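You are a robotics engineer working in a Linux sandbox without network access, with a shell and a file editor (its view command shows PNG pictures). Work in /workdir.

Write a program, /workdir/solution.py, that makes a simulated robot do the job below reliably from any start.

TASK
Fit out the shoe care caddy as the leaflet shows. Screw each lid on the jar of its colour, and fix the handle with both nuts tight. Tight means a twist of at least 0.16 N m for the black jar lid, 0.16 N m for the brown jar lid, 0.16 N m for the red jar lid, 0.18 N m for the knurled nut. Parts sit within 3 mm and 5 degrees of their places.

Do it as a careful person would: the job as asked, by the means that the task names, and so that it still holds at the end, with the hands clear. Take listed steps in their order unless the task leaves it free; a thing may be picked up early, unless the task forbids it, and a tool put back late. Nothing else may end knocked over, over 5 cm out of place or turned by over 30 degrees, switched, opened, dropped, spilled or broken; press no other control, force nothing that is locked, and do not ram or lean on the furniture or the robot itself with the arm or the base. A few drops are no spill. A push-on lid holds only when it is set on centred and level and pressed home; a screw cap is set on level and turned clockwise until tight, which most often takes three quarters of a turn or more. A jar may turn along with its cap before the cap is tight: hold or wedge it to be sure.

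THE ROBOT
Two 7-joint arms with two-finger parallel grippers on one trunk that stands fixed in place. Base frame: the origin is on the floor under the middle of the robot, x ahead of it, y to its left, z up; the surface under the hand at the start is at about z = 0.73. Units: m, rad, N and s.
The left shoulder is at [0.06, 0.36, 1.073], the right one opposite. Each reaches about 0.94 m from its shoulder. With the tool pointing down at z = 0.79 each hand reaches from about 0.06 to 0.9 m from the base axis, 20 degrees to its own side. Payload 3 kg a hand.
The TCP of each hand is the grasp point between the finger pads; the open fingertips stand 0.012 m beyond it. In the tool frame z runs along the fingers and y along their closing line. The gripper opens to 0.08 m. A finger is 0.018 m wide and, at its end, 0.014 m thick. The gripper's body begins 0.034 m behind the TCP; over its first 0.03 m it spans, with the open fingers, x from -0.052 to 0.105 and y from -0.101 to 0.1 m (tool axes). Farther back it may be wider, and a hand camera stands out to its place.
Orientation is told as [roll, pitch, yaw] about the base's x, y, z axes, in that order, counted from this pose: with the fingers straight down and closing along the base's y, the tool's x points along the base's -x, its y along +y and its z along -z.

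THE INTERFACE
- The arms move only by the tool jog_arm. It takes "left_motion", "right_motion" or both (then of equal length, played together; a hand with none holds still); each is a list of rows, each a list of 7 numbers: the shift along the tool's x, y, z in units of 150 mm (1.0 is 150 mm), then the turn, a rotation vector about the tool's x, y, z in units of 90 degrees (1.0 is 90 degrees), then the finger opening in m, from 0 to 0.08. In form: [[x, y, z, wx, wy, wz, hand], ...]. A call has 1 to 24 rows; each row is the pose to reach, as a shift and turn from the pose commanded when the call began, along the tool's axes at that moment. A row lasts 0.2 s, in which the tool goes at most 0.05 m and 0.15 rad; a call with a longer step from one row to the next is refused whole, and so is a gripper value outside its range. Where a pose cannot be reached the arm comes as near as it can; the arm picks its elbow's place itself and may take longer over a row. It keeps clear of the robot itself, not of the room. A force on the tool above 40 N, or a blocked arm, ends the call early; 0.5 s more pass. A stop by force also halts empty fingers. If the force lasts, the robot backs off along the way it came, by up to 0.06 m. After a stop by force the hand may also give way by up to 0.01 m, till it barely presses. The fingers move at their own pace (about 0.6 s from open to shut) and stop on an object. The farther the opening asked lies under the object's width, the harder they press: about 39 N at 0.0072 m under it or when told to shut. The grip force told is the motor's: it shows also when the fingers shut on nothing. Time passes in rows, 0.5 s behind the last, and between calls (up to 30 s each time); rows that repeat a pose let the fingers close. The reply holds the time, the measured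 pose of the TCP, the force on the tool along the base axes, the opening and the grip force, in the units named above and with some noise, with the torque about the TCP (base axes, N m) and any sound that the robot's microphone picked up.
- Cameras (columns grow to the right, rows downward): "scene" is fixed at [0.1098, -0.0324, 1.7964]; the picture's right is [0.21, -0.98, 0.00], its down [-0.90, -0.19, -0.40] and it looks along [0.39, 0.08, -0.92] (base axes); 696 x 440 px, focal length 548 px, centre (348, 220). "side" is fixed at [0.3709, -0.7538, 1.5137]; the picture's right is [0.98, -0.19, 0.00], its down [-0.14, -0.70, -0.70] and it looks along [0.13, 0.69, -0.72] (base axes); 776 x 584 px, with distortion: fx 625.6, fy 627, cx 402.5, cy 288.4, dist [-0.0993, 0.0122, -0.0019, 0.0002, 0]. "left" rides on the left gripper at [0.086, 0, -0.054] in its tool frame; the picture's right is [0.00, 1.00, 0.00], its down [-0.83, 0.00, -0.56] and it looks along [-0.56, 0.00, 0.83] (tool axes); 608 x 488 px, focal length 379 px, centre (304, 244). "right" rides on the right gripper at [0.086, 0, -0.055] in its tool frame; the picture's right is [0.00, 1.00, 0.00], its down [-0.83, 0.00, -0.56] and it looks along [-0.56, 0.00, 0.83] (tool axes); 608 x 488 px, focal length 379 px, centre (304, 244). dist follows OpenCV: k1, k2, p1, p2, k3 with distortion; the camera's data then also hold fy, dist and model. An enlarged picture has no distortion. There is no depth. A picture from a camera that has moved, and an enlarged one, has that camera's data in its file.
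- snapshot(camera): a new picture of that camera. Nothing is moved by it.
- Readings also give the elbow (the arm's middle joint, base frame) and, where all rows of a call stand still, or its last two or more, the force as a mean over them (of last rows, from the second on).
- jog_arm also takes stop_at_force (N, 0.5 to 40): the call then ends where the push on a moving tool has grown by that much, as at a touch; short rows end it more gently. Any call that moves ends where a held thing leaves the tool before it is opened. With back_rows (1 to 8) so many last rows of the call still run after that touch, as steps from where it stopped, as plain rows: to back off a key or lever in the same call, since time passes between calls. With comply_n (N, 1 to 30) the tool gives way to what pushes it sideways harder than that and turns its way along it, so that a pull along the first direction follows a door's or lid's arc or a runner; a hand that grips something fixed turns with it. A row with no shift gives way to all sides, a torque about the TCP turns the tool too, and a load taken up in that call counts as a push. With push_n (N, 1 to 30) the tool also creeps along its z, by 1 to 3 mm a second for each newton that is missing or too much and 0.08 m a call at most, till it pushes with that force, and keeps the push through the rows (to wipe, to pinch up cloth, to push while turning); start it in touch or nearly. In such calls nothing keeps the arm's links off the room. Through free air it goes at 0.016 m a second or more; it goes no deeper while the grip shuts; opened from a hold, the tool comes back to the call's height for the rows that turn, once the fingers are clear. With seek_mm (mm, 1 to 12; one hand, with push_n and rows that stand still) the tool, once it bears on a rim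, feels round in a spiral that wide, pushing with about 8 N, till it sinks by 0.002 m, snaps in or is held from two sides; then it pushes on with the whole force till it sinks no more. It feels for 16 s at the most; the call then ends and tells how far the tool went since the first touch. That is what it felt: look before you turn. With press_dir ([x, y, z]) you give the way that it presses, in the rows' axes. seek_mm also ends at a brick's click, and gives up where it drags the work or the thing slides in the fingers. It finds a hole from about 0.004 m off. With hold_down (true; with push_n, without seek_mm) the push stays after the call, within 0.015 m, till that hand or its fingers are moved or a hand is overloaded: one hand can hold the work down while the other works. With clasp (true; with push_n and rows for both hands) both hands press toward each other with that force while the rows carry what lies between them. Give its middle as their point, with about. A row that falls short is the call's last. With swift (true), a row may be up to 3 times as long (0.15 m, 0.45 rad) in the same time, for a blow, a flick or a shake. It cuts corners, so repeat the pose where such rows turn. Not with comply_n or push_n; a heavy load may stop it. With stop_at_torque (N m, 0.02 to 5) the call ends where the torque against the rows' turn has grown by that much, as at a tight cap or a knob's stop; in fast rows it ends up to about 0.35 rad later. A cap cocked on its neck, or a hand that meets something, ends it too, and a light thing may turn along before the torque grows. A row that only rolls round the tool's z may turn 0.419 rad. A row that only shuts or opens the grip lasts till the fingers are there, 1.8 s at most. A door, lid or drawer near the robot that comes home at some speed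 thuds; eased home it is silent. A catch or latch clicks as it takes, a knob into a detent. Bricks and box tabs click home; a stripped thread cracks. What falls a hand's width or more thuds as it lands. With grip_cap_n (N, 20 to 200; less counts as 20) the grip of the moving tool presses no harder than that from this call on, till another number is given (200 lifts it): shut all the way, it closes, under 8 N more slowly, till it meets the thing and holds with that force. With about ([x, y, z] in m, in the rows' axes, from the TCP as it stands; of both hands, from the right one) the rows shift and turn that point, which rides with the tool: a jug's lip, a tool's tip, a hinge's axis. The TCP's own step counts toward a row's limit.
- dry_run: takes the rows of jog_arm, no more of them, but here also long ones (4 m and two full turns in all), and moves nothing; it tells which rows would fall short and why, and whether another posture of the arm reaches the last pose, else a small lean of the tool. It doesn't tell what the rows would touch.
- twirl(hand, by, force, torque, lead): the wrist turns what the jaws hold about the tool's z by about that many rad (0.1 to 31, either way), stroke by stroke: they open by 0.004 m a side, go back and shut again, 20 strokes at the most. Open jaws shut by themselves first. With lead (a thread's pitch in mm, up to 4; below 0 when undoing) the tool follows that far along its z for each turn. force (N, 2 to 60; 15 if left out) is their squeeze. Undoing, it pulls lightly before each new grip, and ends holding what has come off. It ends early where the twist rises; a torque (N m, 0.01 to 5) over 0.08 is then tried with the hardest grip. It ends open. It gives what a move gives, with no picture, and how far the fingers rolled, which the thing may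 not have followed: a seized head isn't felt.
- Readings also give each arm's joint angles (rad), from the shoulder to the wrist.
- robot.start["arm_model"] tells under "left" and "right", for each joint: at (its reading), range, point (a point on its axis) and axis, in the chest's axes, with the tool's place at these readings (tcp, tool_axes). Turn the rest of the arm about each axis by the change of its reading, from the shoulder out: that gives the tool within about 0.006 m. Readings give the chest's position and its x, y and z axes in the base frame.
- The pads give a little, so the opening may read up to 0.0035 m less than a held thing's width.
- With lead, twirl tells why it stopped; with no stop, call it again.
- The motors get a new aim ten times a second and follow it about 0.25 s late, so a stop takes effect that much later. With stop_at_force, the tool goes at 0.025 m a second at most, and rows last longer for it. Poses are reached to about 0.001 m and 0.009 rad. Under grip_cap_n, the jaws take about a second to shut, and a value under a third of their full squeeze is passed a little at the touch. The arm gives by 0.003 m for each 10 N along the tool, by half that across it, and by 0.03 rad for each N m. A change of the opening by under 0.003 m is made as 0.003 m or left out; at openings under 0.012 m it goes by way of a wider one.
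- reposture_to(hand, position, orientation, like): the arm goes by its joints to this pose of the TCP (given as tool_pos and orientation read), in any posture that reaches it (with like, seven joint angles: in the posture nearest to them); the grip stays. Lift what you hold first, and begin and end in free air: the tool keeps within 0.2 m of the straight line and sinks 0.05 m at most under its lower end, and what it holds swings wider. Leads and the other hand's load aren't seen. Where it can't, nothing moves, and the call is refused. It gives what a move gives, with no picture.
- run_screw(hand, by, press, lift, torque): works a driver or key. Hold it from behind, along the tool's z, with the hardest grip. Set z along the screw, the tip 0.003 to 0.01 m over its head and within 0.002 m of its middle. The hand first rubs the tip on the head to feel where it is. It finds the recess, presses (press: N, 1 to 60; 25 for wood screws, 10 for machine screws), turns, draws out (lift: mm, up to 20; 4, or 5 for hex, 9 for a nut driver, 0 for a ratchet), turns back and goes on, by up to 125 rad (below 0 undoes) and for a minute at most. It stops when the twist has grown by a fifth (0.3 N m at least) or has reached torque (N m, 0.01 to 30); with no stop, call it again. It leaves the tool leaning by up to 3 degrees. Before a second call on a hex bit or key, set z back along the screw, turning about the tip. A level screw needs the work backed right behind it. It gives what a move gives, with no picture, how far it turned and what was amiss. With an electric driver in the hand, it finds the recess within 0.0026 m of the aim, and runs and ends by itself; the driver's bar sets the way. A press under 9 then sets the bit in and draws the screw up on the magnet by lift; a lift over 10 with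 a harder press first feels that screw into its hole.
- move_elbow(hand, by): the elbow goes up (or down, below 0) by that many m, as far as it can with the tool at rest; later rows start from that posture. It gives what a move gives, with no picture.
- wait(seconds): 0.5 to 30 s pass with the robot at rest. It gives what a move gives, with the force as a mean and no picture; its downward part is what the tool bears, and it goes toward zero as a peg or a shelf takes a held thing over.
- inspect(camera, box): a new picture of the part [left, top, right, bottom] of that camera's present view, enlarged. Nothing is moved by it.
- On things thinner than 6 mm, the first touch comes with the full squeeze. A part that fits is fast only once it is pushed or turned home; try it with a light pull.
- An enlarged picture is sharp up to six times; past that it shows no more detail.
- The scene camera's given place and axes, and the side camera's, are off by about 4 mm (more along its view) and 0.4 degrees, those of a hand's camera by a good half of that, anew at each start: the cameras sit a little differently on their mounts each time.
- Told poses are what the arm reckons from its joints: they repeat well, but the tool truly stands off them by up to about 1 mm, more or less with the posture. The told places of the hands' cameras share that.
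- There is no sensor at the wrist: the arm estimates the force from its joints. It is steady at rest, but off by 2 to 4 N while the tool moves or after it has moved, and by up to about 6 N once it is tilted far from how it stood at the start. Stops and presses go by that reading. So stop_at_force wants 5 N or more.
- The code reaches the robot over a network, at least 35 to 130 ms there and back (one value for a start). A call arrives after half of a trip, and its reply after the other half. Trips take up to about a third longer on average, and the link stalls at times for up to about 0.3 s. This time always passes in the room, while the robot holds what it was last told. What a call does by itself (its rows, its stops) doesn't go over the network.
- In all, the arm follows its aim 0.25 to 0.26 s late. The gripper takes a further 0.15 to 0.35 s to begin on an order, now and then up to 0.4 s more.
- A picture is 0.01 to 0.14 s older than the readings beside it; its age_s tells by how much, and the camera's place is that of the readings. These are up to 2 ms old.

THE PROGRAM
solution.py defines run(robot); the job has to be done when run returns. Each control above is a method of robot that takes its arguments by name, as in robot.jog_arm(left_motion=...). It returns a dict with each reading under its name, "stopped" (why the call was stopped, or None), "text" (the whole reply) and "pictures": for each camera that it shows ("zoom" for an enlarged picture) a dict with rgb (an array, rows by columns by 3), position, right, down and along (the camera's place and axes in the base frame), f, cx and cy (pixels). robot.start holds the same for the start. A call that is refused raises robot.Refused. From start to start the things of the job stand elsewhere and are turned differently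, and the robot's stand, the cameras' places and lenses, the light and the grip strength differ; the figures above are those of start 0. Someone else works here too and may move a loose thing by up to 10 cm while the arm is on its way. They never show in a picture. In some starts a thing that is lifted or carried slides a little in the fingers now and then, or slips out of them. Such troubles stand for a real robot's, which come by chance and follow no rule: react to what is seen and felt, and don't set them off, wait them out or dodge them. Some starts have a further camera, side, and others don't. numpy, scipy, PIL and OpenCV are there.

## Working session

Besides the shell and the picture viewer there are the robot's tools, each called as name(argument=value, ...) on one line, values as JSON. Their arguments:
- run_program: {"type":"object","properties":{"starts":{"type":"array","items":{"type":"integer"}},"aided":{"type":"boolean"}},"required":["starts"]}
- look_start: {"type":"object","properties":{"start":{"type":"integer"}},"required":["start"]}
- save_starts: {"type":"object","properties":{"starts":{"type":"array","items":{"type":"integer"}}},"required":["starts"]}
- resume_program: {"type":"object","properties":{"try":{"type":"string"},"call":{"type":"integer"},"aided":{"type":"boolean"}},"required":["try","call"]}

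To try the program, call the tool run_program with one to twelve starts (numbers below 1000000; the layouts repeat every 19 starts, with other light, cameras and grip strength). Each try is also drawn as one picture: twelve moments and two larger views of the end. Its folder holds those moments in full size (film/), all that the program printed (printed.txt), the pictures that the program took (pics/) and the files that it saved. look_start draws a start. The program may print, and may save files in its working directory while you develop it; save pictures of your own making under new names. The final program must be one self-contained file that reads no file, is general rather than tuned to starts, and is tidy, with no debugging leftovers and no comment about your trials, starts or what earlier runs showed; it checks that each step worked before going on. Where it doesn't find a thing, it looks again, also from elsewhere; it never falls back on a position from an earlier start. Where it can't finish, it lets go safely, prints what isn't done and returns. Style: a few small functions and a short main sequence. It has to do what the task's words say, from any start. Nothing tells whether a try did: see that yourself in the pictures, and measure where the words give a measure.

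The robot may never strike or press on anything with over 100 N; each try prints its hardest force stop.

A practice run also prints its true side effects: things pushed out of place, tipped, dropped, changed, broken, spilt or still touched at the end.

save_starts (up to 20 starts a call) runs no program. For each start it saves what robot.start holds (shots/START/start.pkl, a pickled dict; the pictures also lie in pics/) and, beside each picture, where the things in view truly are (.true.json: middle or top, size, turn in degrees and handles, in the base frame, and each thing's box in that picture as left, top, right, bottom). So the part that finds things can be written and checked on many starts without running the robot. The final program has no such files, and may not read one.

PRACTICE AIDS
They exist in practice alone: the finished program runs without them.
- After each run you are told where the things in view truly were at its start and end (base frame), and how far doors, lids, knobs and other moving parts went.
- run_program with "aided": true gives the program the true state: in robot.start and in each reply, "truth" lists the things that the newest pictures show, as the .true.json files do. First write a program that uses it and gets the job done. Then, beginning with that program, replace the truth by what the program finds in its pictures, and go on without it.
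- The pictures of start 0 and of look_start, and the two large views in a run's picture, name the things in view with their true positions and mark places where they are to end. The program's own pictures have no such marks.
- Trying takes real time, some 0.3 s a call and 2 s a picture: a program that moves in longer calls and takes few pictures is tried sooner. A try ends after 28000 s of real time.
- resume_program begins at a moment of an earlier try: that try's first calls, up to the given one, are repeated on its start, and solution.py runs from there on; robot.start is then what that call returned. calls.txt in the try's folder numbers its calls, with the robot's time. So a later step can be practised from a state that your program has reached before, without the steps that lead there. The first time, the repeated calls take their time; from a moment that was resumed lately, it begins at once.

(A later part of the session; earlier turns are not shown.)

View /workdir/runs/048_start150/film.png

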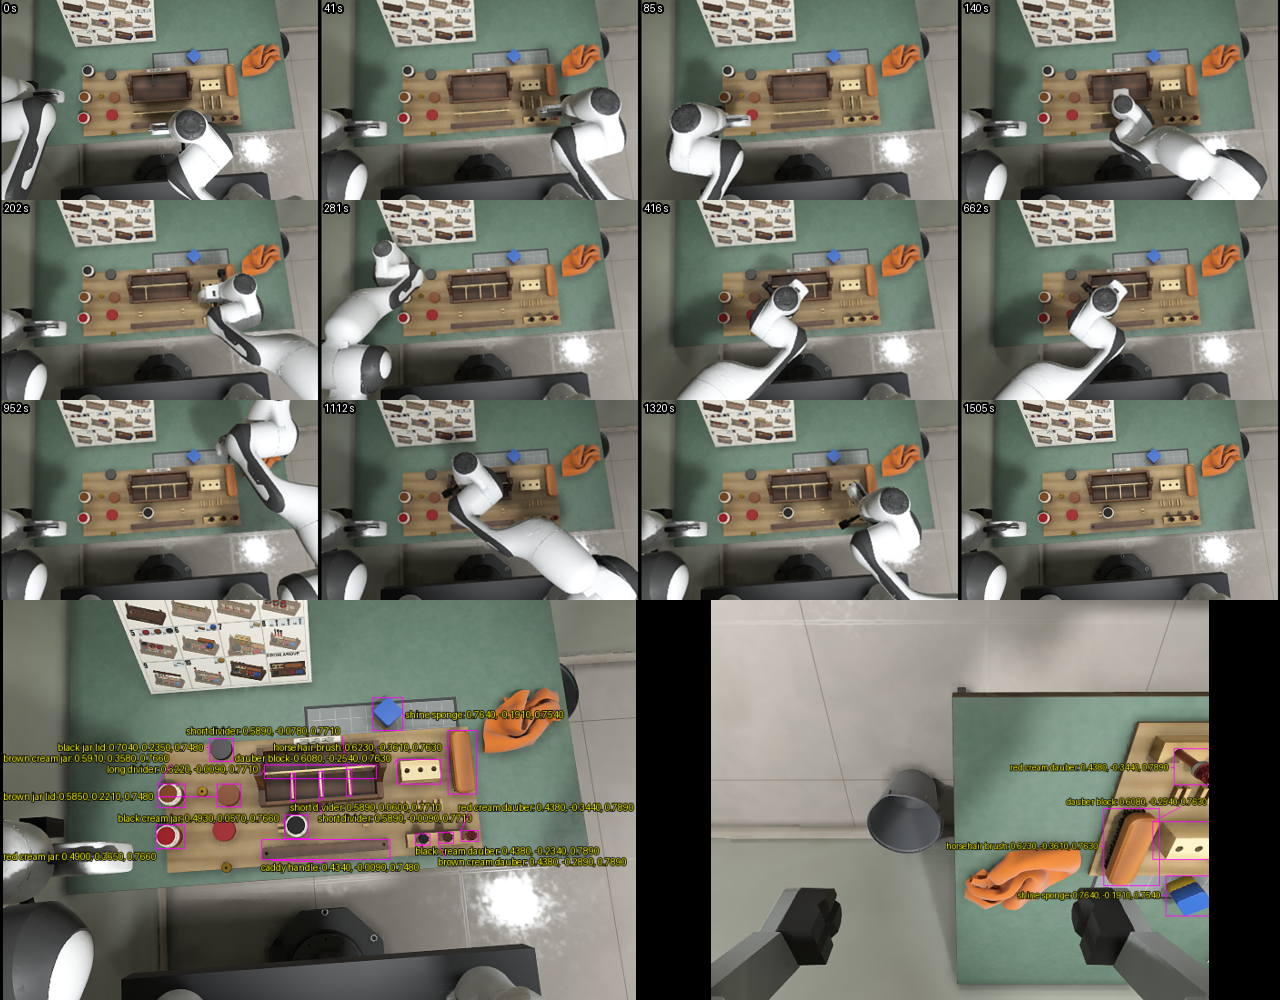

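```bash
cd /workdir; cat src/f_find.py src/h_bench.py
```

```text
# ---------------------------------------------------------------- finding things

def likeness(tints, tint):
    return np.exp(-np.sum((tints - np.float32(tint)) ** 2, -1) / (2 * 0.25 ** 2))


def grain(image):
    """For each pixel a vector as long as its squared contrast, at twice the angle of its gradient from the first axis."""
    image = np.log(np.maximum(image, 0) + 15)
    first_axis, second_axis = cv2.Sobel(image, -1, 0, 1), cv2.Sobel(image, -1, 1, 0)
    return np.sum(first_axis ** 2 - second_axis ** 2, 2), 2 * np.sum(first_axis * second_axis, 2)


class Sweep:
    """What the views agree on in space: level grids, one over the other, of edges in eight directions, of darkness and of tints."""
    CELL, LAYER = 0.003, 0.0055

    def __init__(self, views, low, high):
        self.views, self.low, self.layers = views, np.array(low), []
        self.size = np.ceil((np.array(high) - low)[:2] / self.CELL).astype(int)
        self.grid = np.dstack([*np.mgrid[:2 * self.size[0], :2 * self.size[1]] - 0.5, np.zeros(2 * self.size)]) * self.CELL / 2 + low

    def layer(self, points):
        total, count = np.zeros((9 + len(TINTS), *self.size), np.float32), 0.3
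        for view in self.views:
            coarse = points[4::8, 4::8]
            seen = view.shows(coarse.reshape(-1, 3)).reshape(coarse.shape[:2]).astype(np.float32)
            if seen.any():
                seen, tints = cv2.resize(cv2.erode(seen, None), self.size[::-1]), view.tints(points[::2, ::2])
                total += seen * np.array([*self.directions(view, points), view.darkness(points[::2, ::2]),
                                          *(likeness(tints, tint) for tint in TINTS.values())])
                count = count + seen
        return total / np.maximum(count, 2.3)

    def volume(self, count):
        """The lowest layers, so many of them."""
        self.layers += [self.layer(self.grid + UP * k * self.LAYER) for k in range(len(self.layers), count)]
        return np.stack(self.layers[:count], 1)

    @staticmethod
    def directions(view, points):
        a, b = grain(view.sample(view.pixels(points)))
        power = np.hypot(a, b) + 1e-6
        strength = power / (power + 0.12) * np.sqrt(power / cv2.dilate(power, np.ones((3, 3))))
        maps = [strength * np.maximum(-(a * np.cos(angle) + b * np.sin(angle)) / power, 0) ** 2 for angle in np.arange(8, dtype=np.float32) * np.pi / 4]
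        maps = np.array([cv2.dilate(one, np.ones((4, 4)))[1::2, 1::2] for one in maps])
        return maps - maps.mean(0)

    def votes(self, shape, yaws, tint, lying):
        """For a shape so lying and turned by each yaw, the cells that speak for it: their grid, layer, x and y, from under its middle."""
        index = shape.contour(shape.middle + lying[2])
        index = index[np.abs(shape.tangents[index] @ lying[2]) < 0.6]
        index = index[np.linspace(0, len(index) - 1, 60).astype(int)]
        marks = np.repeat(shape.crown, 2 * bool(tint), 0) if lying[2, 2] > 0.5 else BRISTLES
        points, tangents = np.vstack([shape.points[index], marks]), shape.tangents[index] @ lying.T
        for yaw in yaws:
            T = resting(shape, turn(UP * yaw) @ lying)
            grids = np.round((np.arctan2(tangents[:, 1], tangents[:, 0]) + yaw) * 8 / np.pi) % 8
            grids = np.r_[grids, np.full(len(marks), 8 + [None, *TINTS.values()].index(tint))]
            yield T, np.c_[grids, np.round(place(T, points) / [self.CELL, self.CELL, self.LAYER])[:, [2, 0, 1]]].astype(int)

    def search(self, shape, yaws, floors, tint=None, lying=np.eye(3)):
        """Poses, best first, for a shape so lying, turned by one of the yaws and resting on one of the lowest layers."""
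        rim, (width, length) = int(shape.radius / self.CELL) + 2, self.size
        volume = self.volume(floors + 1 + int(np.ptp(shape.cloud @ lying[2]) / self.LAYER))
        volume = np.pad(volume, ((0, 0), (0, 1), (rim, rim), (rim, rim)))
        best, which, poses = np.full((floors, *self.size), -99.0, np.float32), np.zeros((floors, *self.size), int), []
        for T, votes in self.votes(shape, yaws, tint, lying):
            score = np.zeros_like(best)
            for grid, z, x, y in votes + [0, 0, rim, rim]:
                score += volume[grid, z:z + floors, x:x + width, y:y + length]
            which[score > best], best = len(poses), np.maximum(best, score)
            poses.append(T)
        peaks = np.argwhere(best == maximum_filter(best, 5))
        return [moved(poses[which[z, x, y]], self.low + [x * self.CELL, y * self.CELL, z * self.LAYER])
                for z, x, y in peaks[np.argsort(-best[tuple(peaks.T)])[:150]]]


def resting(shape, R):
    """The pose at which a shape so turned rests on the origin."""
    return pose([*-(R @ shape.middle)[:2], -(shape.cloud @ R[2]).min()], R)


def raised(direction):
    """The least turn that makes a direction point up."""
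    return turn(unit(np.cross(direction, UP) + [1e-9, 0, 0]) * np.arccos(np.clip(direction[2], -1, 1)))


def spacing(shape, T, others):
    """How far a shape at this pose stays from the nearest of the others, up to 0.01 m; below 0, how deep it enters."""
    def gap(one, other, M):
        return -0.01 if other.gap(place(M, one.core), 0.001) < 0 else other.gap(place(M, one.cloud), 0.01)

    return min([0.01] + [min(gap(shape, other, inv(S) @ T), gap(other, shape, inv(T) @ S)) for other, S in others
                         if np.linalg.norm(place(S, other.middle) - place(T, shape.middle)) < other.radius + shape.radius + 0.01])


def nearest(views, point, others):
    """The views that show a place best."""
    views = [view for view in views if view.shows(point[None] + UP * 0.01, others[:1])[0]]
    return sorted(views, key=lambda view: np.linalg.norm(view.T[:3, 3] - point))[:10]


def judge(part, guess, views, others):
    """How well edges and colour bear out the part near a guess (0 to 1), and its pose. The first of the `others` is the caddy.

    A pose counts less if it is tilted, sunk into the table or in few views."""
    views = nearest(views, place(guess, part.shape.middle), others)
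    T, share = fit(part.shape, guess, views, 0.005, (0.01, 0.25), others) if len(views) > 1 else (guess, 0.0)
    soft = part.shape is SPONGE
    share, crown = share * min(0.6 + 0.1 * len(views), 1), place(T, BLUE if soft else part.shape.crown)
    facing = [view for view in views if part.shape is not JAR or unit(view.T[:3, 3] - crown[0]) @ T[:3, 2] > 0.4]
    tints = [view.tints(crown[seen]) for view in facing for seen in [view.shows(crown, others + [(SPONGE, T)] * soft)] if seen.any()]
    if part.tint and tints:
        colour = np.median(np.vstack(tints), 0)
        share *= 1 if part.tint == max(TINTS.values(), key=lambda tint: likeness(colour, tint)) else 0.55
        share += 0.1 * likeness(colour, part.tint) * (soft or part.shape is NUT)  # their edges are blurred, but their colours are rare
    if part.shape is BRUSH and T[2, 2] < 0.7 and views:
        share *= 1 if np.median([view.darkness(place(T, BRISTLES)) for view in views]) > 0.3 else 0.55
    sunk = others[0][1][2, 3] - 0.013 - place(T, part.shape.cloud)[:, 2].min()
    on_stud = part.shape is NUT and np.linalg.norm((T - others[0][1] @ part.spot)[:3, 3]) < 0.015
    return 0.0 if spacing(part.shape, T, others[int(on_stud):]) < -0.003 - 0.006 * soft else share - min(3 * (1 - T[2, 2]), 0.03) - 25 * max(sunk, 0), T


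def climb(part, best, views, others):
    """Better a judged pose that is nearly right by trying it turned this way and that."""
    before = 0.3
    while before + 0.02 < best[0] < 0.65:
        before, T = best
        swings = 0.35 * np.array([[0, 0, 0], [1, 0, 0], [-1, 0, 0], [0, 1, 0], [0, -1, 0]])
        best = max([best] + [judge(part, about(place(T, part.shape.middle), swing) @ T, views, others) for swing in swings], key=first)
    if part.shape is LONG and best[0] > 0.4:
        T = levelled(best[1], part.shape.middle) if tilt(best[1]) < 0.2 else best[1]
        flips = [T @ about(0.022 * UP, np.pi * axis) for axis in np.vstack([np.zeros(3), np.eye(3)])]
        best = max([judge(part, T @ pose([x, 0, 0]), views, others) for T in flips for x in (-0.004, 0, 0.004)
                    if T[2, 2] > -0.9], key=first)
    return best


def locate(part, sweep, others, roll=0.0):
    """The best score and pose for a part that stands about upright, or for the brush rolled over by this angle."""
    yaws = np.linspace(0, 2 * np.pi / part.sides, int(np.ceil(2 * np.pi * part.shape.radius / 0.008 / part.sides)), endpoint=False)
    guesses = (T for T in sweep.search(part.shape, yaws, 3, part.tint, turn([0, roll, 0])) if spacing(part.shape, T, others) > -0.006)
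    judged = [(0.0, None)]
    for guess in itertools.islice(guesses, 40 if part.shape is SHORT else 12):
        judged.append(judge(part, guess, sweep.views, others))
        if judged[-1][0] > 0.68:
            return climb(part, judged[-1], sweep.views, others)
    return max((climb(part, best, sweep.views, others) for best in sorted(judged, key=first)[-3:]), key=first)


# ---------------------------------------------------------------- finding what has fallen

def strokes(image):
    """How strong an edge runs through each pixel, for eight directions."""
    a, b = grain(image)
    power, direction = np.sqrt(np.hypot(a, b)), np.round(np.arctan2(-b, a) * 4 / np.pi) % 8
    return np.array([power * (direction == k) for k in range(8)])


def widened(maps, size):
    """Let each direction's map reach to its neighbours, in the picture and in direction."""
    maps = np.maximum(maps, np.maximum(np.roll(maps, 1, 0), np.roll(maps, -1, 0)))
    return np.array([cv2.dilate(one, np.ones((size, size))) for one in maps])


def expected(view, things):
    """The strokes that the view's former self, the known things and the fingers account for."""
    old = np.zeros((8, *view.size[::-1]), np.float32)
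    if view.former:
        corners = place(view.T, 0.12 * np.array([[-1, -1, 3], [1, -1, 3], [1, 1, 3], [-1, 1, 3]]))
        warp = cv2.getPerspectiveTransform(*(np.float32(one.pixels(corners)) for one in (view.former, view)))
        old = strokes(cv2.warpPerspective(view.former.levels[0], warp, view.size.tolist(), borderMode=cv2.BORDER_REPLICATE))
    for k, (shape, T) in enumerate(things):
        index = shape.contour(place(inv(T), view.T[:3, 3]))
        index = index[view.shows(place(T, shape.points[index]), things[:k] + things[k + 1:])]
        for a, b in zip(*(view.pixels(place(T, shape.points[index] + way * shape.tangents[index])) for way in (-0.002, 0.002))):
            cv2.line(old[round(np.arctan2(*(b - a)[::-1]) * 8 / np.pi) % 8], *np.round([a, b]).astype(int).tolist(), 9)
    shape, T = view.screens[0]
    for solid, layer in itertools.product(shape.solids, old):
        cv2.fillConvexPoly(layer, cv2.convexHull(view.pixels(place(T, solid.corners)).round().astype(np.int32)), 9)
    return old


def news(view, things):
    """For eight directions, how many pixels it is to the nearest sharp edge that was not to be expected."""
    now = strokes(view.levels[0])
    power = now.max(0)
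    fresh = now > 0.12 + 1.5 * widened(expected(view, things), 5)
    fresh &= (power > 0.8 * cv2.dilate(power, np.ones((3, 3)))) & (power > 1.5 * cv2.GaussianBlur(power, (0, 0), 3))
    _, labels, stats, _ = cv2.connectedComponentsWithStats(np.uint8(fresh.any(0)))
    maps = np.array([cv2.distanceTransform(1 - one, cv2.DIST_L2, 3) for one in widened(np.uint8(fresh & (stats[labels, 4] > 8)), 1)])
    maps = np.minimum(maps, 99) + np.maximum(4 - np.roll(maps, 4, 0), 0)
    return np.pad(maps[:, 1:-1, 1:-1], ((0, 0), (1, 1), (1, 1)), constant_values=99)


def agreement(shape, R, middles, views, maps, blur):
    """For many turns and places at once, how much of the shape's outline lies within `blur` metres of new edges."""
    index = np.linspace(0, len(shape.points) - 1, min(int(0.4 / blur), len(shape.points))).astype(int)
    total, count = 0, 0
    for view, distances in zip(views, maps):
        M, pixels = np.float32(view.T[:3, :3].T @ R), view.pixels(middles)
        points, tangents, one, other = (M @ np.float32(rows[index].T) for rows in (shape.points - shape.middle, shape.tangents, shape.one, shape.other))
        points += np.float32(place(inv(view.T), middles))[:, :, None]
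        one, other = np.sum(one * points, 1) < 0, np.sum(other * points, 1) < 0
        depth = np.maximum(points[:, 2], 0.1)
        rays = points[:, :2] / depth[:, None]
        along = tangents[:, :2] - rays * tangents[:, 2:]
        x, y = (np.clip(view.centre[k] + 0.5 + view.f * rays[:, k], 0, view.size[k] - 1).astype(int) for k in (0, 1))
        away = distances[np.round(np.arctan2(along[:, 1], along[:, 0]) * (8 / np.pi)).astype(int) % 8, y, x] * depth / view.f
        weight = ((one != other) + 0.5 * (one & other & shape.sharp[index])) * np.hypot(along[:, 0], along[:, 1])
        total += np.sum(weight * np.maximum(1 - away / blur, 0), 1) / (np.sum(weight, 1) + 0.03 * len(index))
        count += np.all((pixels > 0) & (pixels < view.size), 1)
    return total / np.maximum(count, 0.7 * len(views))


def sightings(views, maps, centre, reach, random):
    """Points in space, within reach of a point of the board, that lie on new edges in most views."""
    points, nearest_edges = [], [distances.min(0) for distances in maps]
    for view, distances in zip(views, nearest_edges):
        pixels = np.repeat(np.argwhere(distances < 1)[:, ::-1], 4, 0)
        rays = np.c_[(pixels - view.centre) / view.f, np.ones(len(pixels))] @ view.T[:3, :3].T
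        points.append(view.T[:3, 3] + rays * (centre[2] + random.uniform(-0.011, 0.11, (len(rays), 1)) - view.T[2, 3]) / rays[:, 2:])
    points = np.vstack(points)
    points = points[np.linalg.norm((points - centre)[:, :2], axis=1) < reach]
    near = sum(np.exp(-distances[tuple(np.clip(view.pixels(points), 0, view.size - 1).round().astype(int).T[::-1])] / 2)
               for view, distances in zip(views, nearest_edges))
    return points[np.argsort(-near)[:2000]]


def hunt(shape, views, maps, centre, reach):
    """Poses of every kind that put a shape on the new edges, best first: random ones, bettered by trial."""
    random, half = np.random.default_rng(), shape.high - shape.middle
    points = sightings(views, maps, centre, reach, random)
    if len(points) < 50:
        return []
    R = Rotation.random(20000, random).as_matrix()
    middles = random.choice(points, len(R)) - np.einsum("nij,nj->ni", R, random.choice(shape.points - shape.middle, len(R)))

    def rate(R, middles, blur):
        lowest = middles[:, 2] - (R[:, 2] @ (shape.middle - shape.cloud[::9]).T).max(1) - centre[2]
        return agreement(shape, R, middles, views, maps, blur) * (lowest > -0.013 - blur) * (lowest < 0.1)

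    for count, blur, rounds in ((2000, 0.012, 15), (700, 0.006, 40), (200, 0.003, 70)):
        scores = rate(R, middles, blur)
        R, middles, scores = (rows[np.argsort(-scores)[:count]] for rows in (R, middles, scores))
        for _ in range(rounds):
            steps = blur * random.uniform(0.1, 0.7, (count, 1)) * random.normal(size=(2, count, 3))
            tried = R @ Rotation.from_rotvec(steps[0] / np.sqrt(half @ half - half ** 2)).as_matrix(), middles + 0.7 * steps[1]
            trial = rate(*tried, blur)
            better = trial > scores
            R[better], middles[better], scores[better] = tried[0][better], tried[1][better], trial[better]
    return [pose(middles[k] - R[k] @ shape.middle, R[k]) for k in np.argsort(-scores)]


def distinct(part, guesses):
    """The poses that differ from all before them."""
    kept = []
    for T in guesses:
        marks = np.array([place(T @ S, [part.shape.low, part.shape.middle, part.shape.high]) for S in part.turns])
        if all(np.abs(marks - other).max((1, 2)).min() > 0.008 for other in kept):
            kept.append(marks[0])
            yield T


def turn_over(part, best, views, others):
    """Try a judged pose on the part's other sides too; of those that score much alike, take the one that explains most edges."""
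    count, pivot = 8 if part.sides > 4 else 4, part.shape.crown.mean(0) if part.shape is NUT else part.shape.middle
    swings = [turn(UP * 2 * np.pi * k / count) @ [angle, 0, 0] for k in range(count) for angle in np.arange(2, count + 1, 2) * np.pi / count]
    judged = [best] + [judge(part, best[1] @ about(pivot, swing), views, others) for swing in swings]
    alike = [(score, T) for score, T in judged if score > max(judged, key=first)[0] - 0.06]
    return max(alike, key=lambda one: (one[0] - 0.4) * sum(len(part.shape.contour(place(inv(one[1]), view.T[:3, 3]))) for view in views))


# ---------------------------------------------------------------- the bench

class Bench:
    """The two hands and what they know of the things on the table."""

    def __init__(self, robot):
        self.robot, self.parts = robot, kit()
        self.hands = self.right, self.left = Hand(robot, "right"), Hand(robot, "left")
        self.board = self.caddy = None
        self.shoved, self.offering = False, []

    def things(self, *but):
        return [(CADDY, self.caddy)] + [(part.shape, part.T) for part in self.parts if part not in but and part.T is not None] + self.offering

    def obstacles(self, *but):
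        return [(BOARD, self.board), (TABLE, self.board), (RACKS, self.board), *self.things(*but)]

    def beside(self, part, *but):
        """The things that a part cannot be inside of."""
        return self.things(part, *but) + [(RACKS, self.board)] * (part.shape not in (LONG, SHORT, DAUBER))

    def round_lid(self, lid):
        """What stands high enough to be in the way of fingers that turn a lid."""
        return [thing for thing in self.things(lid, lid.on) if thing[0] not in (LONG, SHORT, BRUSH, BLOCK)]

    def goal(self, part):
        """Where the part is to go: on the part that takes it, if there is one."""
        return part.on.T @ inv(part.on.spot) @ part.spot if part.on else self.caddy @ part.spot

    def over(self, part):
        """Where the part is let go."""
        return moved(self.goal(part), UP * part.drop)

    def use(self, hand):
        """Park the other hand, out of this one's way, unless it holds something."""
        for other in self.hands:
            if other is not hand and other.held is None and np.linalg.norm(other.T[:3, 3] - PARKED[other.side][:3, 3]) > 0.02:
                other.travel(PARKED[other.side], 0.08)
        return hand

    def find_caddy(self):
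        hand = self.use(self.right)
        for y in (0, -0.15, 0.1):
            hand.travel(vantage(np.array([0.52, y, TOP]), 0.48, 0, 0.25), 0.08)
            views = [hand.look()]
            guesses = Sweep(views, [0.25, -0.4, TOP], [0.9, 0.4, TOP]).search(CADDY, np.arange(-0.6, 0.61, 0.03), 1)
            share, T = max((fit(CADDY, T, views, 0.005, (0.01, 0.01, 0.001, 0.002, 0.002, 0.05))[::-1] for T in guesses[:4]), key=first)
            if share > 0.65:
                return T
        raise Trouble("the caddy is not to be seen")

    def calibrate(self, hand):
        """From views of the caddy all round, find how the camera sits on the hand and what colour it gives the board."""
        looks = (self.use(hand).look_round(place(self.caddy, [-0.01, 0, 0.02]), distance, self.board) for distance in (0.3, 0.35))
        spread = (0.01, 0.01, 0.004, 0.002, 0.002, 0.03)
        for views, reach in ((views, reach) for views in looks for reach in (0.006, 0.003, 0.01)):
            for view in views:
                view.T = view.told
            T, share = fit(CADDY, fit(CADDY, self.caddy, views, reach, spread)[0], views, reach, spread, mount=(0.002, 0.004))
            if share > 0.7:
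                self.board = self.caddy = T
                wood = place(T, np.mgrid[-0.2:0.1:0.02, -0.38:0.38:0.02, 0:1].reshape(3, -1).T)
                hand.wood = np.median(np.vstack([view.tints(wood[view.shows(wood, self.things())]) for view in views]), 0)
                hand.correction = inv(views[0].told) @ views[0].T
                for view in views:
                    view.wood = hand.wood
                return views
        raise Trouble(f"the {hand.side} camera does not agree with itself about the caddy")

    def on_board(self, part, T):
        """Where the middle of the part at this pose is, as x and y in the board's frame."""
        return place(inv(self.board) @ T, part.shape.middle)[:2]

    def look_at(self, x, y, distance, hand=None):
        """Views of a place given in the board's frame, by the hand on that side unless one is named."""
        target = place(self.board, [np.clip(x, -0.2, 0.06), np.clip(y, -0.4, 0.34), 0])
        return self.use(hand or (self.left if target[1] > 0.02 else self.right)).look_round(target, distance, self.board)

    def sweep(self, views, x=0.0, y=0.0, reach=0.6):
        return Sweep(views, self.board[:3, 3] + [max(x - reach, -0.3), max(y - reach, -0.65), -0.011],
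                     self.board[:3, 3] + [min(x + reach, 0.36), min(y + reach, 0.58), 0])

    def survey(self):
        """Find the caddy, then the parts, large ones first."""
        self.board = self.caddy = self.find_caddy()
        for hand, y in zip(self.hands, (-0.28, 0.28)):
            hand.surveyed = self.calibrate(hand) + self.look_at(-0.07, y, 0.41, hand)
        sweep = self.sweep(self.right.surveyed + self.left.surveyed)
        for part in sorted(self.parts, key=lambda part: -part.shape.radius):
            score, T = locate(part, sweep, self.beside(part))
            part.T, part.sure = T if score > 0.4 else None, score > 0.62 and tilt(T) < 0.4

    def fixture(self, part, score, T):
        """Whether the survey's views bear a pose out about as well, although the part was elsewhere then."""
        return (part.origin is not None and np.linalg.norm(place(T, part.shape.middle) - part.origin) > 2 * part.shape.radius
                and judge(part, T, self.right.surveyed + self.left.surveyed, [(CADDY, self.board)])[0] > score - 0.1)

    def spot(self, part, views, guess, reach, *but):
        """The best score and pose for a part, however it may lie, within reach of a guess; `but` are parts of unknown place."""
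        others, (x, y) = self.beside(part, *but), self.on_board(part, guess)
        bare = part.shape is LID and judge(part.on, part.on.T, views, self.things(part, part.on, *but))[0] > 0.58
        apart, maps = others if bare else self.beside(part, part.on, *but), [news(view, others) for view in views]
        floors = [place(self.board, [x, y, z]) for z in ((0, 0.06) if part.shape is NUT else (0,))]
        hunted = (T for floor in floors for T in itertools.islice(distinct(part, hunt(part.shape, views, maps, floor, reach)), 12))
        sweep, rolls = self.sweep(views, x, y, reach), np.arange(4 if part.shape is BRUSH else 1) * np.pi / 2
        found = [judge(part, T, views, apart) for T in (guess, self.goal(part))] + [locate(part, sweep, others, roll) for roll in rolls]
        found += [judge(part, T, views, apart if part.shape is LID else others) for T in hunted]

        def merit(score, T):
            novelty = agreement(part.shape, T[None, :3, :3], place(T, [part.shape.middle]), views, maps, 0.003)[0]
            return score + 0.5 * max(novelty - 0.2, 0) - 0.1 * (spacing(part.shape, T, self.obstacles(part)) > 0.006), T

        found = [merit(score, T) for score, T in found
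                 if score > 0.2 and spacing(part.shape, T, self.obstacles()[:2]) > -0.004 and not self.fixture(part, score, T)]
        score, T = max(found + [(0.0, guess)], key=first)
        if score < 0.3:
            return 0.0, guess
        best = climb(part, turn_over(part, judge(part, T, views, apart), views, apart), views, apart)
        return 0.0 if self.fixture(part, *best) else max(score, best[0]) if views[0].former else best[0], best[1]

    def strayed(self, part, views):
        """The other loose parts that the views should show where they were, but do not."""
        return [other for other in self.parts if other is not part and other.T is not None and not other.inside
                and len(nearest(views, other.T[:3, 3], self.things())) > 2 and judge(other, other.T, views, self.things(other, part))[0] < 0.5]

    def leads(self, part):
        """Poses at which a part may be, each with the score that a closer look has to give it."""
        last = self.caddy if part.T is None else part.T
        if part.T is not None:
            yield last, 0.68
        again = (self.use(hand).look_again() for hand in self.hands[::-1 if last[1, 3] > 0.02 else 1])
        anew = (self.look_at(x, y, 0.4) for x in (-0.12, 0.15) for y in (0.3, 0, -0.3))
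        for views in itertools.chain(again, anew):
            self.track(views, part)
            score, T = self.spot(part, views, last, 1.0, *self.strayed(part, views))
            if score > 0.45:
                yield T, np.clip(1.2 - score, 0.48, 0.64)

    def search(self, part):
        """Find a part anew, and those next to it that it may have pushed. A place that turns up again needs less proof."""
        earlier = []
        for guess, enough in self.leads(part):
            views = self.look_at(*self.on_board(part, guess), 0.27)
            self.track(views, part)
            strayed = self.strayed(part, views)
            score, T = self.spot(part, views, guess, part.shape.radius + 0.06, *strayed)
            earlier.append(place(T, part.shape.middle))
            if score + 0.08 * sum(np.linalg.norm(point - earlier[-1]) < 0.005 for point in earlier[:-1]) > enough:
                part.T, part.sure = T, True
                part.inside = part.shape not in (LID, NUT) and self.within(part, 0.009, 12)
                for other in strayed:
                    if np.linalg.norm((other.T - T)[:3, 3]) < 0.15:
                        score, found = self.spot(other, views, other.T, other.shape.radius + 0.05)
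                        other.T, other.sure = found if score > 0.5 else other.T, score > 0.68
                return
        raise Trouble(f"the {part.name} is not to be seen")

    def confirm(self, part, guess, views):
        """Measure a part near a guess, whose height and tilt stand unless the views plainly tell otherwise."""
        others = self.things(part, part.on) if part.shape is LID else self.things(part)
        guess = levelled(guess, part.shape.middle) if tilt(guess) < 0.05 else guess
        T, share = refit(part.shape, guess, views, (0.003, 0.003, 0.0002, 0.002, 0.002, 0.1), (0.005, 0.005, 0.004, 0.05, 0.05, 0.1), others)
        part.sure = share > part.proof
        part.T = T if part.sure else guess
        part.inside = part.inside and part.sure and self.within(part, 0.009, 12)
        if not part.sure:
            part.proof = max(part.proof - 0.06, 0.42)
            raise Trouble(f"the {part.name} is not where it should be")

    def update(self, part, views, *but):
        """Follow a part that may have been slid a little, if the views show it well enough."""
        T, share = fit(part.shape, part.T, views, 0.004, (0.003, 0.003, 0.0002, 0.002, 0.002, 0.05), self.things(part, *but))
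        part.T = T if share > 0.5 else part.T

    def shift_caddy(self, T):
        for part in self.parts:
            if part.inside:
                part.T = T @ inv(self.caddy) @ part.T
        self.caddy = T

    def track(self, views, *but, reaches=(0.002, 0.006, 0.015)):
        """Measure the caddy anew, as it may have been shoved, and move along what is in it; tells whether it was seen."""
        for reach in reaches:
            T, share = fit(CADDY, self.caddy, views, reach, (reach, reach, 0.0005, 0.002, 0.002, 5 * reach), self.things(*but)[1:])
            if share > 0.6:
                self.shift_caddy(T)
                return True
        return False

    def review(self):
        """Measure the caddy and the loose parts in it from all round."""
        views = self.look_at(0, 0, 0.3)
        if not self.track(views):
            self.shift_caddy(self.find_caddy())
            self.track(views)
        self.shoved = False
        for part in self.parts:
            if part.inside and part.shape is BLOCK:
                self.update(part, views)
            elif part.inside and part.shape in (LID, SPONGE, BRUSH, DAUBER):
                with contextlib.suppress(Trouble):
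                    self.confirm(part, part.T, views)

    def miss(self, part):
        """The shift and the turn that would take the part's middle to its place in the caddy."""
        goal = self.caddy @ part.spot
        swings = [turn_of((goal @ S)[:3, :3] @ part.T[:3, :3].T) for S in part.turns]
        swing = min(swings, key=np.linalg.norm) if len(swings) < 5 else unit(np.cross(part.T[:3, 2], UP)) * tilt(part.T)
        return place(goal, part.shape.middle) - place(part.T, part.shape.middle), swing

    def within(self, part, distance, degrees):
        shift, swing = self.miss(part)
        return np.linalg.norm(shift * [1, 1, part.shape is not LID]) < distance and np.linalg.norm(swing) < np.radians(degrees)
```

```bash
cd /workdir; cat src/i_steps.py
```

```text
# ---------------------------------------------------------------- handling

def in_hand(bench, hand, part, views):
    """Measure the held part in the tool frame: it is about as it was, unless it fits plainly better slid between the pads."""
    views = [view.on_tool(bench.things(part)) for view in views]
    shape = SQUEEZED if part.shape is SPONGE and hand.width > 0.05 else part.shape
    firm, free, slides = (0.001, 0.0005, 0.0005, 0.004, 0.006, 0.004), (0.01, 0.001, 0.01, 0.02, 0.15, 0.02), [np.eye(4)]
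    if shape is DAUBER:
        shape, free = TIPPED, (0.001, 0.001, 0.002, 0.02, 0.03, 0.02)
        slides = [pose([0, 0, z], turn([0, angle, 0])) for z in (-0.004, 0, 0.004) for angle in (-0.1, -0.05, 0, 0.05, 0.1)]
    hand.held = refit(shape, hand.held, views, firm, free, hinge=inv(hand.held)[:3, 3], motions=slides)[0]
    part.T = hand.T @ hand.held


def take(bench, part, way):
    """Come up to the part, looking at it on the way, and grip it."""
    hand, hold = bench.use(way.hand), way.hold
    hand.shunned.append(way.take)
    hand.travel(back(way.take, 0.12), hold.gape)
    views = [hand.look()]
    hand.jog(back(way.take, 0.06), rest=1)
    if part.shape is SPONGE and bench.offering:
        part.T = way.take @ inv(hold.T)  # the other hand squeezes it out of shape, so that hand's measurement stands
    else:
        bench.confirm(part, way.take @ inv(hold.T), views + [hand.look()])
    grip = part.T @ hold.T
    if np.linalg.norm(grip[:3, 3] - way.take[:3, 3]) > 0.003 and clearance(grip, hold.gape, bench.obstacles(part)) < 0:
        raise Trouble(f"the {part.name} needs another hold")
    part.sure = part.inside = False
    hand.jog([back(grip, 0.04), grip], stop_at_force=8, rest=1)
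    if np.linalg.norm(grip[:3, 3] - hand.T[:3, 3]) > 0.003:
        raise Trouble(f"the fingers met something on their way to the {part.name}")
    hand.jog(hand.T, 0.0, rest=2)
    if not 0.5 * hold.width < hand.opening < hold.width + 0.003:
        raise Trouble(f"the fingers did not close on the {part.name}")
    hand.held, hand.width = inv(hand.T) @ part.T, hold.width
    hand.shunned.pop()
    if part.origin is None:
        part.origin = place(part.T, part.shape.middle)
    if part.shape is not DAUBER:
        in_hand(bench, hand, part, [hand.look()])
    return hand


def halts(part, goal):
    """Tool poses, down to a goal, at which to look at a load; a dauber's tip is told from its hole by the changing background."""
    return [moved(goal, UP * lift) for lift in ((0.034, 0.017, 0) if part.shape is DAUBER else (0,))]


def watch(bench, hand, part, legs):
    """Move the held part leg by leg, with a view after each, and measure it in the hand; gives the views."""
    views = []
    for leg in legs:
        stopped = hand.jog(leg, step=0.025, rest=2)
        part.T = hand.T @ hand.held
        if stopped or hand.opening < 0.002:
            raise Trouble(f"the {part.name} did not get there: {stopped or 'it has left the fingers'}")
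        views.append(hand.look())
    in_hand(bench, hand, part, views if part.shape is DAUBER else views[-1:])
    return views


def carry(bench, hand, part, goal):
    """Bring the held part over whatever is in the way and down to a tool pose; gives the views taken on the way down."""
    stops = halts(part, goal)
    return watch(bench, hand, part, [arch(bench, hand, part, stops[0]), *stops[-2:]])


def lower(hand, path, feel=0, short=0.007):
    """Go down a path as far as a touch allows, feeling for the way on within `feel` mm; tells whether at most `short` is left."""
    tare = hand.force
    hand.jog(path, step=0.005, stop_at_force=10, rest=1)
    if feel and hand.opening > 0.002 and hand.T[2, 3] > path[-1][2, 3] + short:
        hand.jog(hand.T, rest=1, push_n=10, seek_mm=feel, press_dir=(-hand.T[2, :3]).tolist())
        hand.jog(hand.bearing(tare, 0), exact=True)
    return hand.T[2, 3] < path[-1][2, 3] + short


def withdraw(bench, hand, part):
    """Draw the hand off and see where the part has come to rest."""
    views, start, guess = [], hand.T, part.T
    for away in (0.05, 0.12):
        hand.jog(back(start, away), rest=2)
        views.append(hand.look())
    bench.shoved = part.inside and not bench.track(views)
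    bench.confirm(part, guess, views)


def let_go(hand, part):
    part.T, hand.held = hand.T @ hand.held, None
    hand.release(hand.width + 0.007)


def way_in(part):
    """The last stretch to a part's spot, as poses in the spot's frame.

    The long divider comes down askew between the studs; a short one is laid against the long one before it meets the front wall."""
    if part.shape is LONG:
        steps = [(0, 38, 0.25), (0, 38, 0)]
    elif part.shape is SHORT:
        steps = [(-2.5, 52, 0), (-2.5, 40, 0), (1.3, 39, 0), (1.3, 27, 0)]
    else:
        steps = [(0, 1000 * part.drop + height, 0) for height in ((25, 12) if part.shape in (LID, NUT) else (46, 38))]
    return [pose([x / 1000, 0, z / 1000], turn(UP * yaw)) for x, z, yaw in [*steps, (steps[-1][0], 1000 * part.drop, 0)]]


def centre(bench, hand, dauber):
    """Draw the block to its place by a held dauber that stands in it, going past by as much as the dauber can lean."""
    dauber.T = hand.T @ hand.held
    shift = bench.miss(dauber)[0] * [1, 1, 0]
    goal = moved(hand.T, shift)
    if np.linalg.norm(shift) > 0.0012:
        hand.jog(moved(goal, 0.002 * unit(shift)), stop_at_force=10, rest=1)
        hand.settle(goal, 0.0005)


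def insert(bench, hand, part, put):
    """Carry the held part to the caddy, lower it onto its spot and let go."""
    facing = min(part.turns, key=lambda S: np.linalg.norm((bench.goal(part) @ S - put @ hand.held)[:3, :3]))
    steps = way_in(part)
    hand.shunned.append(put)
    views = carry(bench, hand, part, bench.goal(part) @ steps[0] @ facing @ inv(hand.held))
    for feel in (3, 4.5, 6):
        for view in views:
            view.screens.append((part.shape, view.told @ inv(MOUNT) @ hand.held))
        bench.shoved = not bench.track(views, part)
        if bench.shoved:
            raise Trouble("the caddy is not where it was")
        if part.shape is DAUBER:
            bench.update(part.on, views, part)
        path = [bench.goal(part) @ step @ facing @ inv(hand.held) for step in steps]
        ends = (moved(path[-1], UP * lift) for lift in np.arange(15 if part.shape is DAUBER else 5) * 0.001)
        path[-1] = next((T for T in ends if clearance(moved(T, UP * 0.001), hand.opening + 0.004, bench.obstacles(part, part.on)) > 0), None)
        if path[-1] is None:
            raise Trouble(f"the {part.name} sits badly in the fingers")
        hand.jog(path[0])
        hand.settle(path[1])
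        if lower(hand, path[2:], feel, 0.003) if part.shape is NUT else lower(hand, path[2:], feel * (part.drop < 0)):
            hand.shunned.pop()
            if part.shape is DAUBER:
                centre(bench, hand, part)
            let_go(hand, part)
            part.T = part.T @ inv(facing)
            part.T[2, 3] = part.T[2, 3] if part.shape in (LID, NUT) else bench.goal(part)[2, 3]
            return
        views = watch(bench, hand, part, halts(part, at_least(hand.T, path[0][2, 3])))
    raise Trouble(f"the {part.name} does not go in")


def set_down(bench, hand, part, spots):
    """Put the held part on the first of these places that the hand can get to; if it does not get down there, on the next."""
    options = (landings(bench, part, moved(spot, UP * 0.002), Hold(0, inv(hand.held), hand.width, hand.width)) for spot in spots)
    puts = (easiest(hand, poses, hand.width + 0.006, bench.obstacles(part), hand.T)[1] for poses in options)
    for tried, put in enumerate(put for put in puts if put is not None):
        spot = put @ hand.held
        carry(bench, hand, part, moved(put, UP * 0.04))
        if lower(hand, [moved(spot @ inv(hand.held), -UP * 0.004)], short=0.016) or tried:
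            let_go(hand, part)
            return withdraw(bench, hand, part)
    raise Trouble(f"there is no room to set the {part.name} down")


def pass_on(bench, giver, part):
    """Hand the held part over to the other hand; gives that hand's way."""
    taker = next(hand for hand in bench.hands if hand is not giver)
    planned = giver.held
    way, offer = handover(bench, part, giver, planned, giver.width, endings(bench, part, taker))
    if offer is None:
        raise Trouble(f"the {part.name} cannot be handed over")
    carry(bench, giver, part, offer)
    bench.offering = body(giver.T, giver.opening)
    take(bench, part, way._replace(take=part.T @ inv(offer @ planned) @ way.take))
    giver.held, bench.offering = None, []
    giver.release(giver.width + 0.007)
    giver.jog(back(giver.T, 0.12))
    bench.use(taker)
    return way


def slide(bench, part, motion):
    """Press on top of the part with the fingertips and slide it by this motion."""
    middle, obstacles, opening = place(part.T, part.shape.middle), bench.obstacles(part), 0.02 if part.shape is SPONGE else 0.0
    columns = ((pose(middle + UP * height, downward(yaw)) for height in np.arange(TIP, 0.1, 0.0005)) for yaw in np.arange(12) * np.pi / 6)
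    poses = [next(T for T in column if clearance(T, opening, [(part.shape, part.T)]) > 0.001) for column in columns]
    options = ranked(bench, [T for T in poses if clearance(motion @ T, opening, obstacles) > 0], opening, obstacles)
    (_, touch), hand = min(((easiest(hand, options, opening, obstacles), hand) for hand in bench.hands), key=lambda pair: pair[0][0])
    if touch is None:
        raise Trouble(f"no hand can get at the {part.name}")
    bench.use(hand).travel(moved(touch, UP * 0.06), opening)
    hand.jog(moved(touch, UP * 0.005), stop_at_force=8, rest=2)
    tare = hand.force
    hand.jog(moved(hand.T, -UP * 0.007), step=0.002, rest=1)
    for _ in range(2):
        hand.jog(hand.bearing(tare, 6), exact=True, rest=1)
    goal = motion @ hand.T
    if np.linalg.norm((goal - hand.T)[:3, 3]) > 0.006:
        hand.jog(goal, step=0.004, push_n=8)
    elif not hand.jog(goal, step=0.005, stop_at_force=15, rest=1):
        hand.settle(goal, 0.0005)
    hand.jog(moved(hand.T, UP * 0.01), exact=True)
    hand.jog(moved(hand.T, UP * 0.01), 0.06)
    part.T = motion @ part.T
    withdraw(bench, hand, part)


def nudge(bench, part):
    """Slide a part that is nearly in its place the rest of the way."""
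    shift, swing = bench.miss(part)
    slide(bench, part, pose(shift * [1, 1, 0]) @ about(place(part.T, part.shape.middle), UP * swing[2]))


def move(bench, part):
    """Take the part and put it on its spot, or first on a place from which that is possible."""
    way, step = route(bench, part)
    if not way.hand:
        shift, part.sure = roomier(bench, part), False
        if shift is None:
            raise Trouble(f"no hand can take the {part.name} as it lies")
        return slide(bench, part, pose(shift))
    seated = part.shape in (LID, NUT) and bench.within(part, 0.011, 8) or part.shape is DAUBER and part.inside
    hand = take(bench, part, way)
    if step == "stand":
        return set_down(bench, hand, part, standing_spots(bench, part, hand.held))
    if step == "lay":
        return set_down(bench, hand, part, flat_spots(bench, part))
    if step == "pass":
        way = pass_on(bench, hand, part)
    if seated:
        if part.shape is DAUBER:
            centre(bench, hand, part)
        let_go(hand, part)
    else:
        insert(bench, way.hand, part, way.put)
    if part.shape in (LID, NUT):
        (screw_lid if part.shape is LID else screw_nut)(bench, way.hand, part)
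    part.inside = True
    withdraw(bench, way.hand, part)


# ---------------------------------------------------------------- screwing

PITCH = 0.004
WIDE = 0.063


def gaze(bench, hand, part):
    """Measure a part that is being screwed on, and the caddy; gives the part's height over its seat."""
    views = [hand.look()]
    bench.track(views, reaches=(0.002,))
    part.T, share = refit(part.shape, levelled(part.T, part.shape.middle), views, (0.002, 0.002, 0.0007, 0.004, 0.004, 0.001),
                          (0.004, 0.004, 0.005, 0.02, 0.02, 0.001), bench.things(part, part.on))
    if share < 0.35:
        raise Trouble(f"the {part.name} is not where it should be")
    if part.on:
        part.on.T[:2, 3] = part.T[:2, 3]
    return part.T[2, 3] - (bench.caddy @ part.spot)[2, 3]


def lid_hold(bench, point, yaw):
    """The tool pose that holds a lid standing on this point, with the fingertips clear of the dividers."""
    return pose([*point[:2], max(point[2] + 0.0075, bench.caddy[2, 3] + 0.0553) + TIP], downward(yaw))


def window(bench, hand, lid):
    """The yaws, in clockwise order, through which the open hand can turn round the seated lid."""
    def free(angle):
        T = lid_hold(bench, (bench.caddy @ lid.spot)[:3, 3], heading(hand.T) + angle)
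        return (hand.range[6, 0] + 0.2 < hand.q[6] - hand.sign * angle < hand.range[6, 1] - 0.2
                and clearance(T, WIDE, bench.round_lid(lid), 0.004) > 0.003)

    runs = [list(run) for clear, run in itertools.groupby(np.arange(2.2, -2.2, -0.03), free) if clear]
    runs = [run for run in runs if len(run) > 7 and run[0] > -0.25 and run[-1] < 0.25]
    if not runs:
        raise Trouble(f"the hand has no room to turn the {lid.name}")
    return heading(hand.T) + np.linspace(runs[0][0], runs[0][-1], 2 + int(len(runs[0]) * 0.22))[:20]


def stroke(bench, hand, lid, yaws, push):
    """Grip the lid, slide its jar to the middle, press and turn, then open and turn back; gives the turn that it counts for."""
    tare, seat = hand.force, (bench.caddy @ lid.spot)[:3, 3]
    grip, centred = (lid_hold(bench, [*point[:2], lid.T[2, 3]], yaws[0]) for point in (lid.T[:3, 3], seat))
    hand.jog([grip, grip, grip, centred, moved(centred, -UP * GIVE * push)], [WIDE, 0, 0, 0, 0], step=0.004, rest=1, exact=True)
    if abs(hand.opening - 0.055) > 0.003:
        raise Trouble(f"the fingers did not close on the {lid.name}")
    start = hand.bearing(tare, push)
    path = [moved(about(start[:3, 3], UP * angle) @ start, UP * PITCH * angle / (2 * np.pi)) for angle in yaws - yaws[0]]
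    stopped = hand.jog(path, rest=1, exact=True, stop_at_torque=0.45)
    turned_by = -turn_of(hand.T[:3, :3] @ start[:3, :3].T)[2]
    lid.T[:3, 3] = *seat[:2], max(lid.T[2, 3] - PITCH * turned_by / (2 * np.pi), seat[2])
    eased = pose([*seat[:2], hand.T[2, 3]], hand.T[:3, :3])
    way_back = [lid_hold(bench, lid.T[:3, 3], yaw) for yaw in (yaws[0] - turned_by / 2, yaws[0])]
    hand.jog([eased, eased, eased, eased, *way_back], [0, 0, WIDE, WIDE, WIDE, WIDE], rest=1, exact=True)
    return max(turned_by, 1.3 if stopped else 0.2)


def screw_lid(bench, hand, lid):
    """Turn the lid till it sinks no more. Near its seat, press so hard that only a tight lid takes the jar along."""
    hand.jog(lid_hold(bench, lid.T[:3, 3], heading(hand.T)), WIDE, rest=1)
    yaws = window(bench, hand, lid)
    hand.jog([lid_hold(bench, lid.T[:3, 3], yaw) for yaw in np.linspace(heading(hand.T), yaws[0], 3)], rest=1)
    level, idle = gaze(bench, hand, lid), 0.0
    while level > 0.0035 or idle < 2.5:
        if idle > 10 or level > 0.012:
            raise Trouble(f"the {lid.name} does not run down")
        due = idle + 1.25
        while idle < due:
            idle += stroke(bench, hand, lid, yaws, 20 if level <= 0.0035 or idle > 2.5 else 9)
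        height = gaze(bench, hand, lid)
        if height < level - 0.0005:
            level, idle = height, 0.0
    for _ in range(3):
        if not bench.within(lid, 0.001, 5):
            stroke(bench, hand, lid, yaws[:1], 0)
            gaze(bench, hand, lid)


def screw_nut(bench, hand, nut):
    """Run the nut down, centring the hand on it between the spells."""
    gaze(bench, hand, nut)
    for spell in range(12):
        hand.jog(pose(nut.T[:3, 3] + UP * nut.holds[0].T[2, 3], downward(heading(hand.T))), rest=1)
        held = inv(hand.T) @ nut.T
        stopped = hand.read(bench.robot.twirl(hand=hand.side, by=9.0 if spell else 5.0, force=15, torque=0.3, lead=1.0))["stopped"]
        hand.jaws, nut.T = hand.opening, hand.T @ held
        if gaze(bench, hand, nut) < 0.002 and stopped and "torque asked" in stopped:
            return
    raise Trouble("the nut does not get tight")


# ---------------------------------------------------------------- the job

def back_off(bench, part, home=None):
    """Draw the empty hands up, and have a hand that still holds the part set it down: where it came from, or where there is room."""
    bench.offering = []
    for hand in sorted(bench.hands, key=lambda hand: hand.held is not None):
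        hand.jog(hand.T, rest=3)
        if hand.held is not None and hand.opening > 0.002:
            homes = [home] if home is not None and tilt(home) < 0.05 else []
            with contextlib.suppress(Trouble, bench.robot.Refused):
                set_down(bench, bench.use(hand), part, itertools.chain(homes, standing_spots(bench, part, hand.held), flat_spots(bench, part)))
        hand.held = None
        if hand.T[2, 3] < ALOFT - 0.03 or hand.T[2, 2] > -0.9:
            hand.jog(hand.T, min(max(hand.jaws, hand.opening + 0.008), 0.08), rest=2)
            hand.jog(back(hand.T, 0.06), stop_at_force=15)


def fit_in(bench, part):
    """Get one part onto its spot, finding it anew after each mishap."""
    trims, troubles = 0, collections.Counter()
    for _ in range(20):
        home = part.T
        try:
            if bench.shoved:
                bench.review()
            elif not part.sure:
                bench.search(part)
            elif not part.inside:
                move(bench, part)
            elif trims < 3 and not bench.within(part, part.slack, 3.5):
                trims += 1
                (move if part.shape in (LID, NUT, DAUBER) else nudge)(bench, part)
            else:
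                shift, swing = bench.miss(part)
                print(f"{part.name}: {1000 * np.linalg.norm(shift):.1f} mm and {np.degrees(np.linalg.norm(swing)):.1f} degrees off its place")
                return
        except (Trouble, bench.robot.Refused) as trouble:
            print(trouble)
            back_off(bench, part, home)
            troubles[str(trouble)] += 1
            if troubles[str(trouble)] > (1 if "not to be seen" in str(trouble) else 4):
                break
    raise Trouble(f"the {part.name} could not be fitted")


def run(robot):
    bench = Bench(robot)
    try:
        bench.survey()
        for index, part in enumerate(bench.parts):
            if part.shape is HANDLE:
                bench.review()
                for earlier in bench.parts[:index]:
                    if not (earlier.inside and bench.within(earlier, 0.0022, 4)):
                        fit_in(bench, earlier)
            fit_in(bench, part)
    except (Trouble, robot.Refused) as trouble:
        print(f"Stopping: {trouble}. Not done: {', '.join(part.name for part in bench.parts if not part.inside)}.")
    with contextlib.suppress(Trouble, robot.Refused):
        bench.use(None)
```

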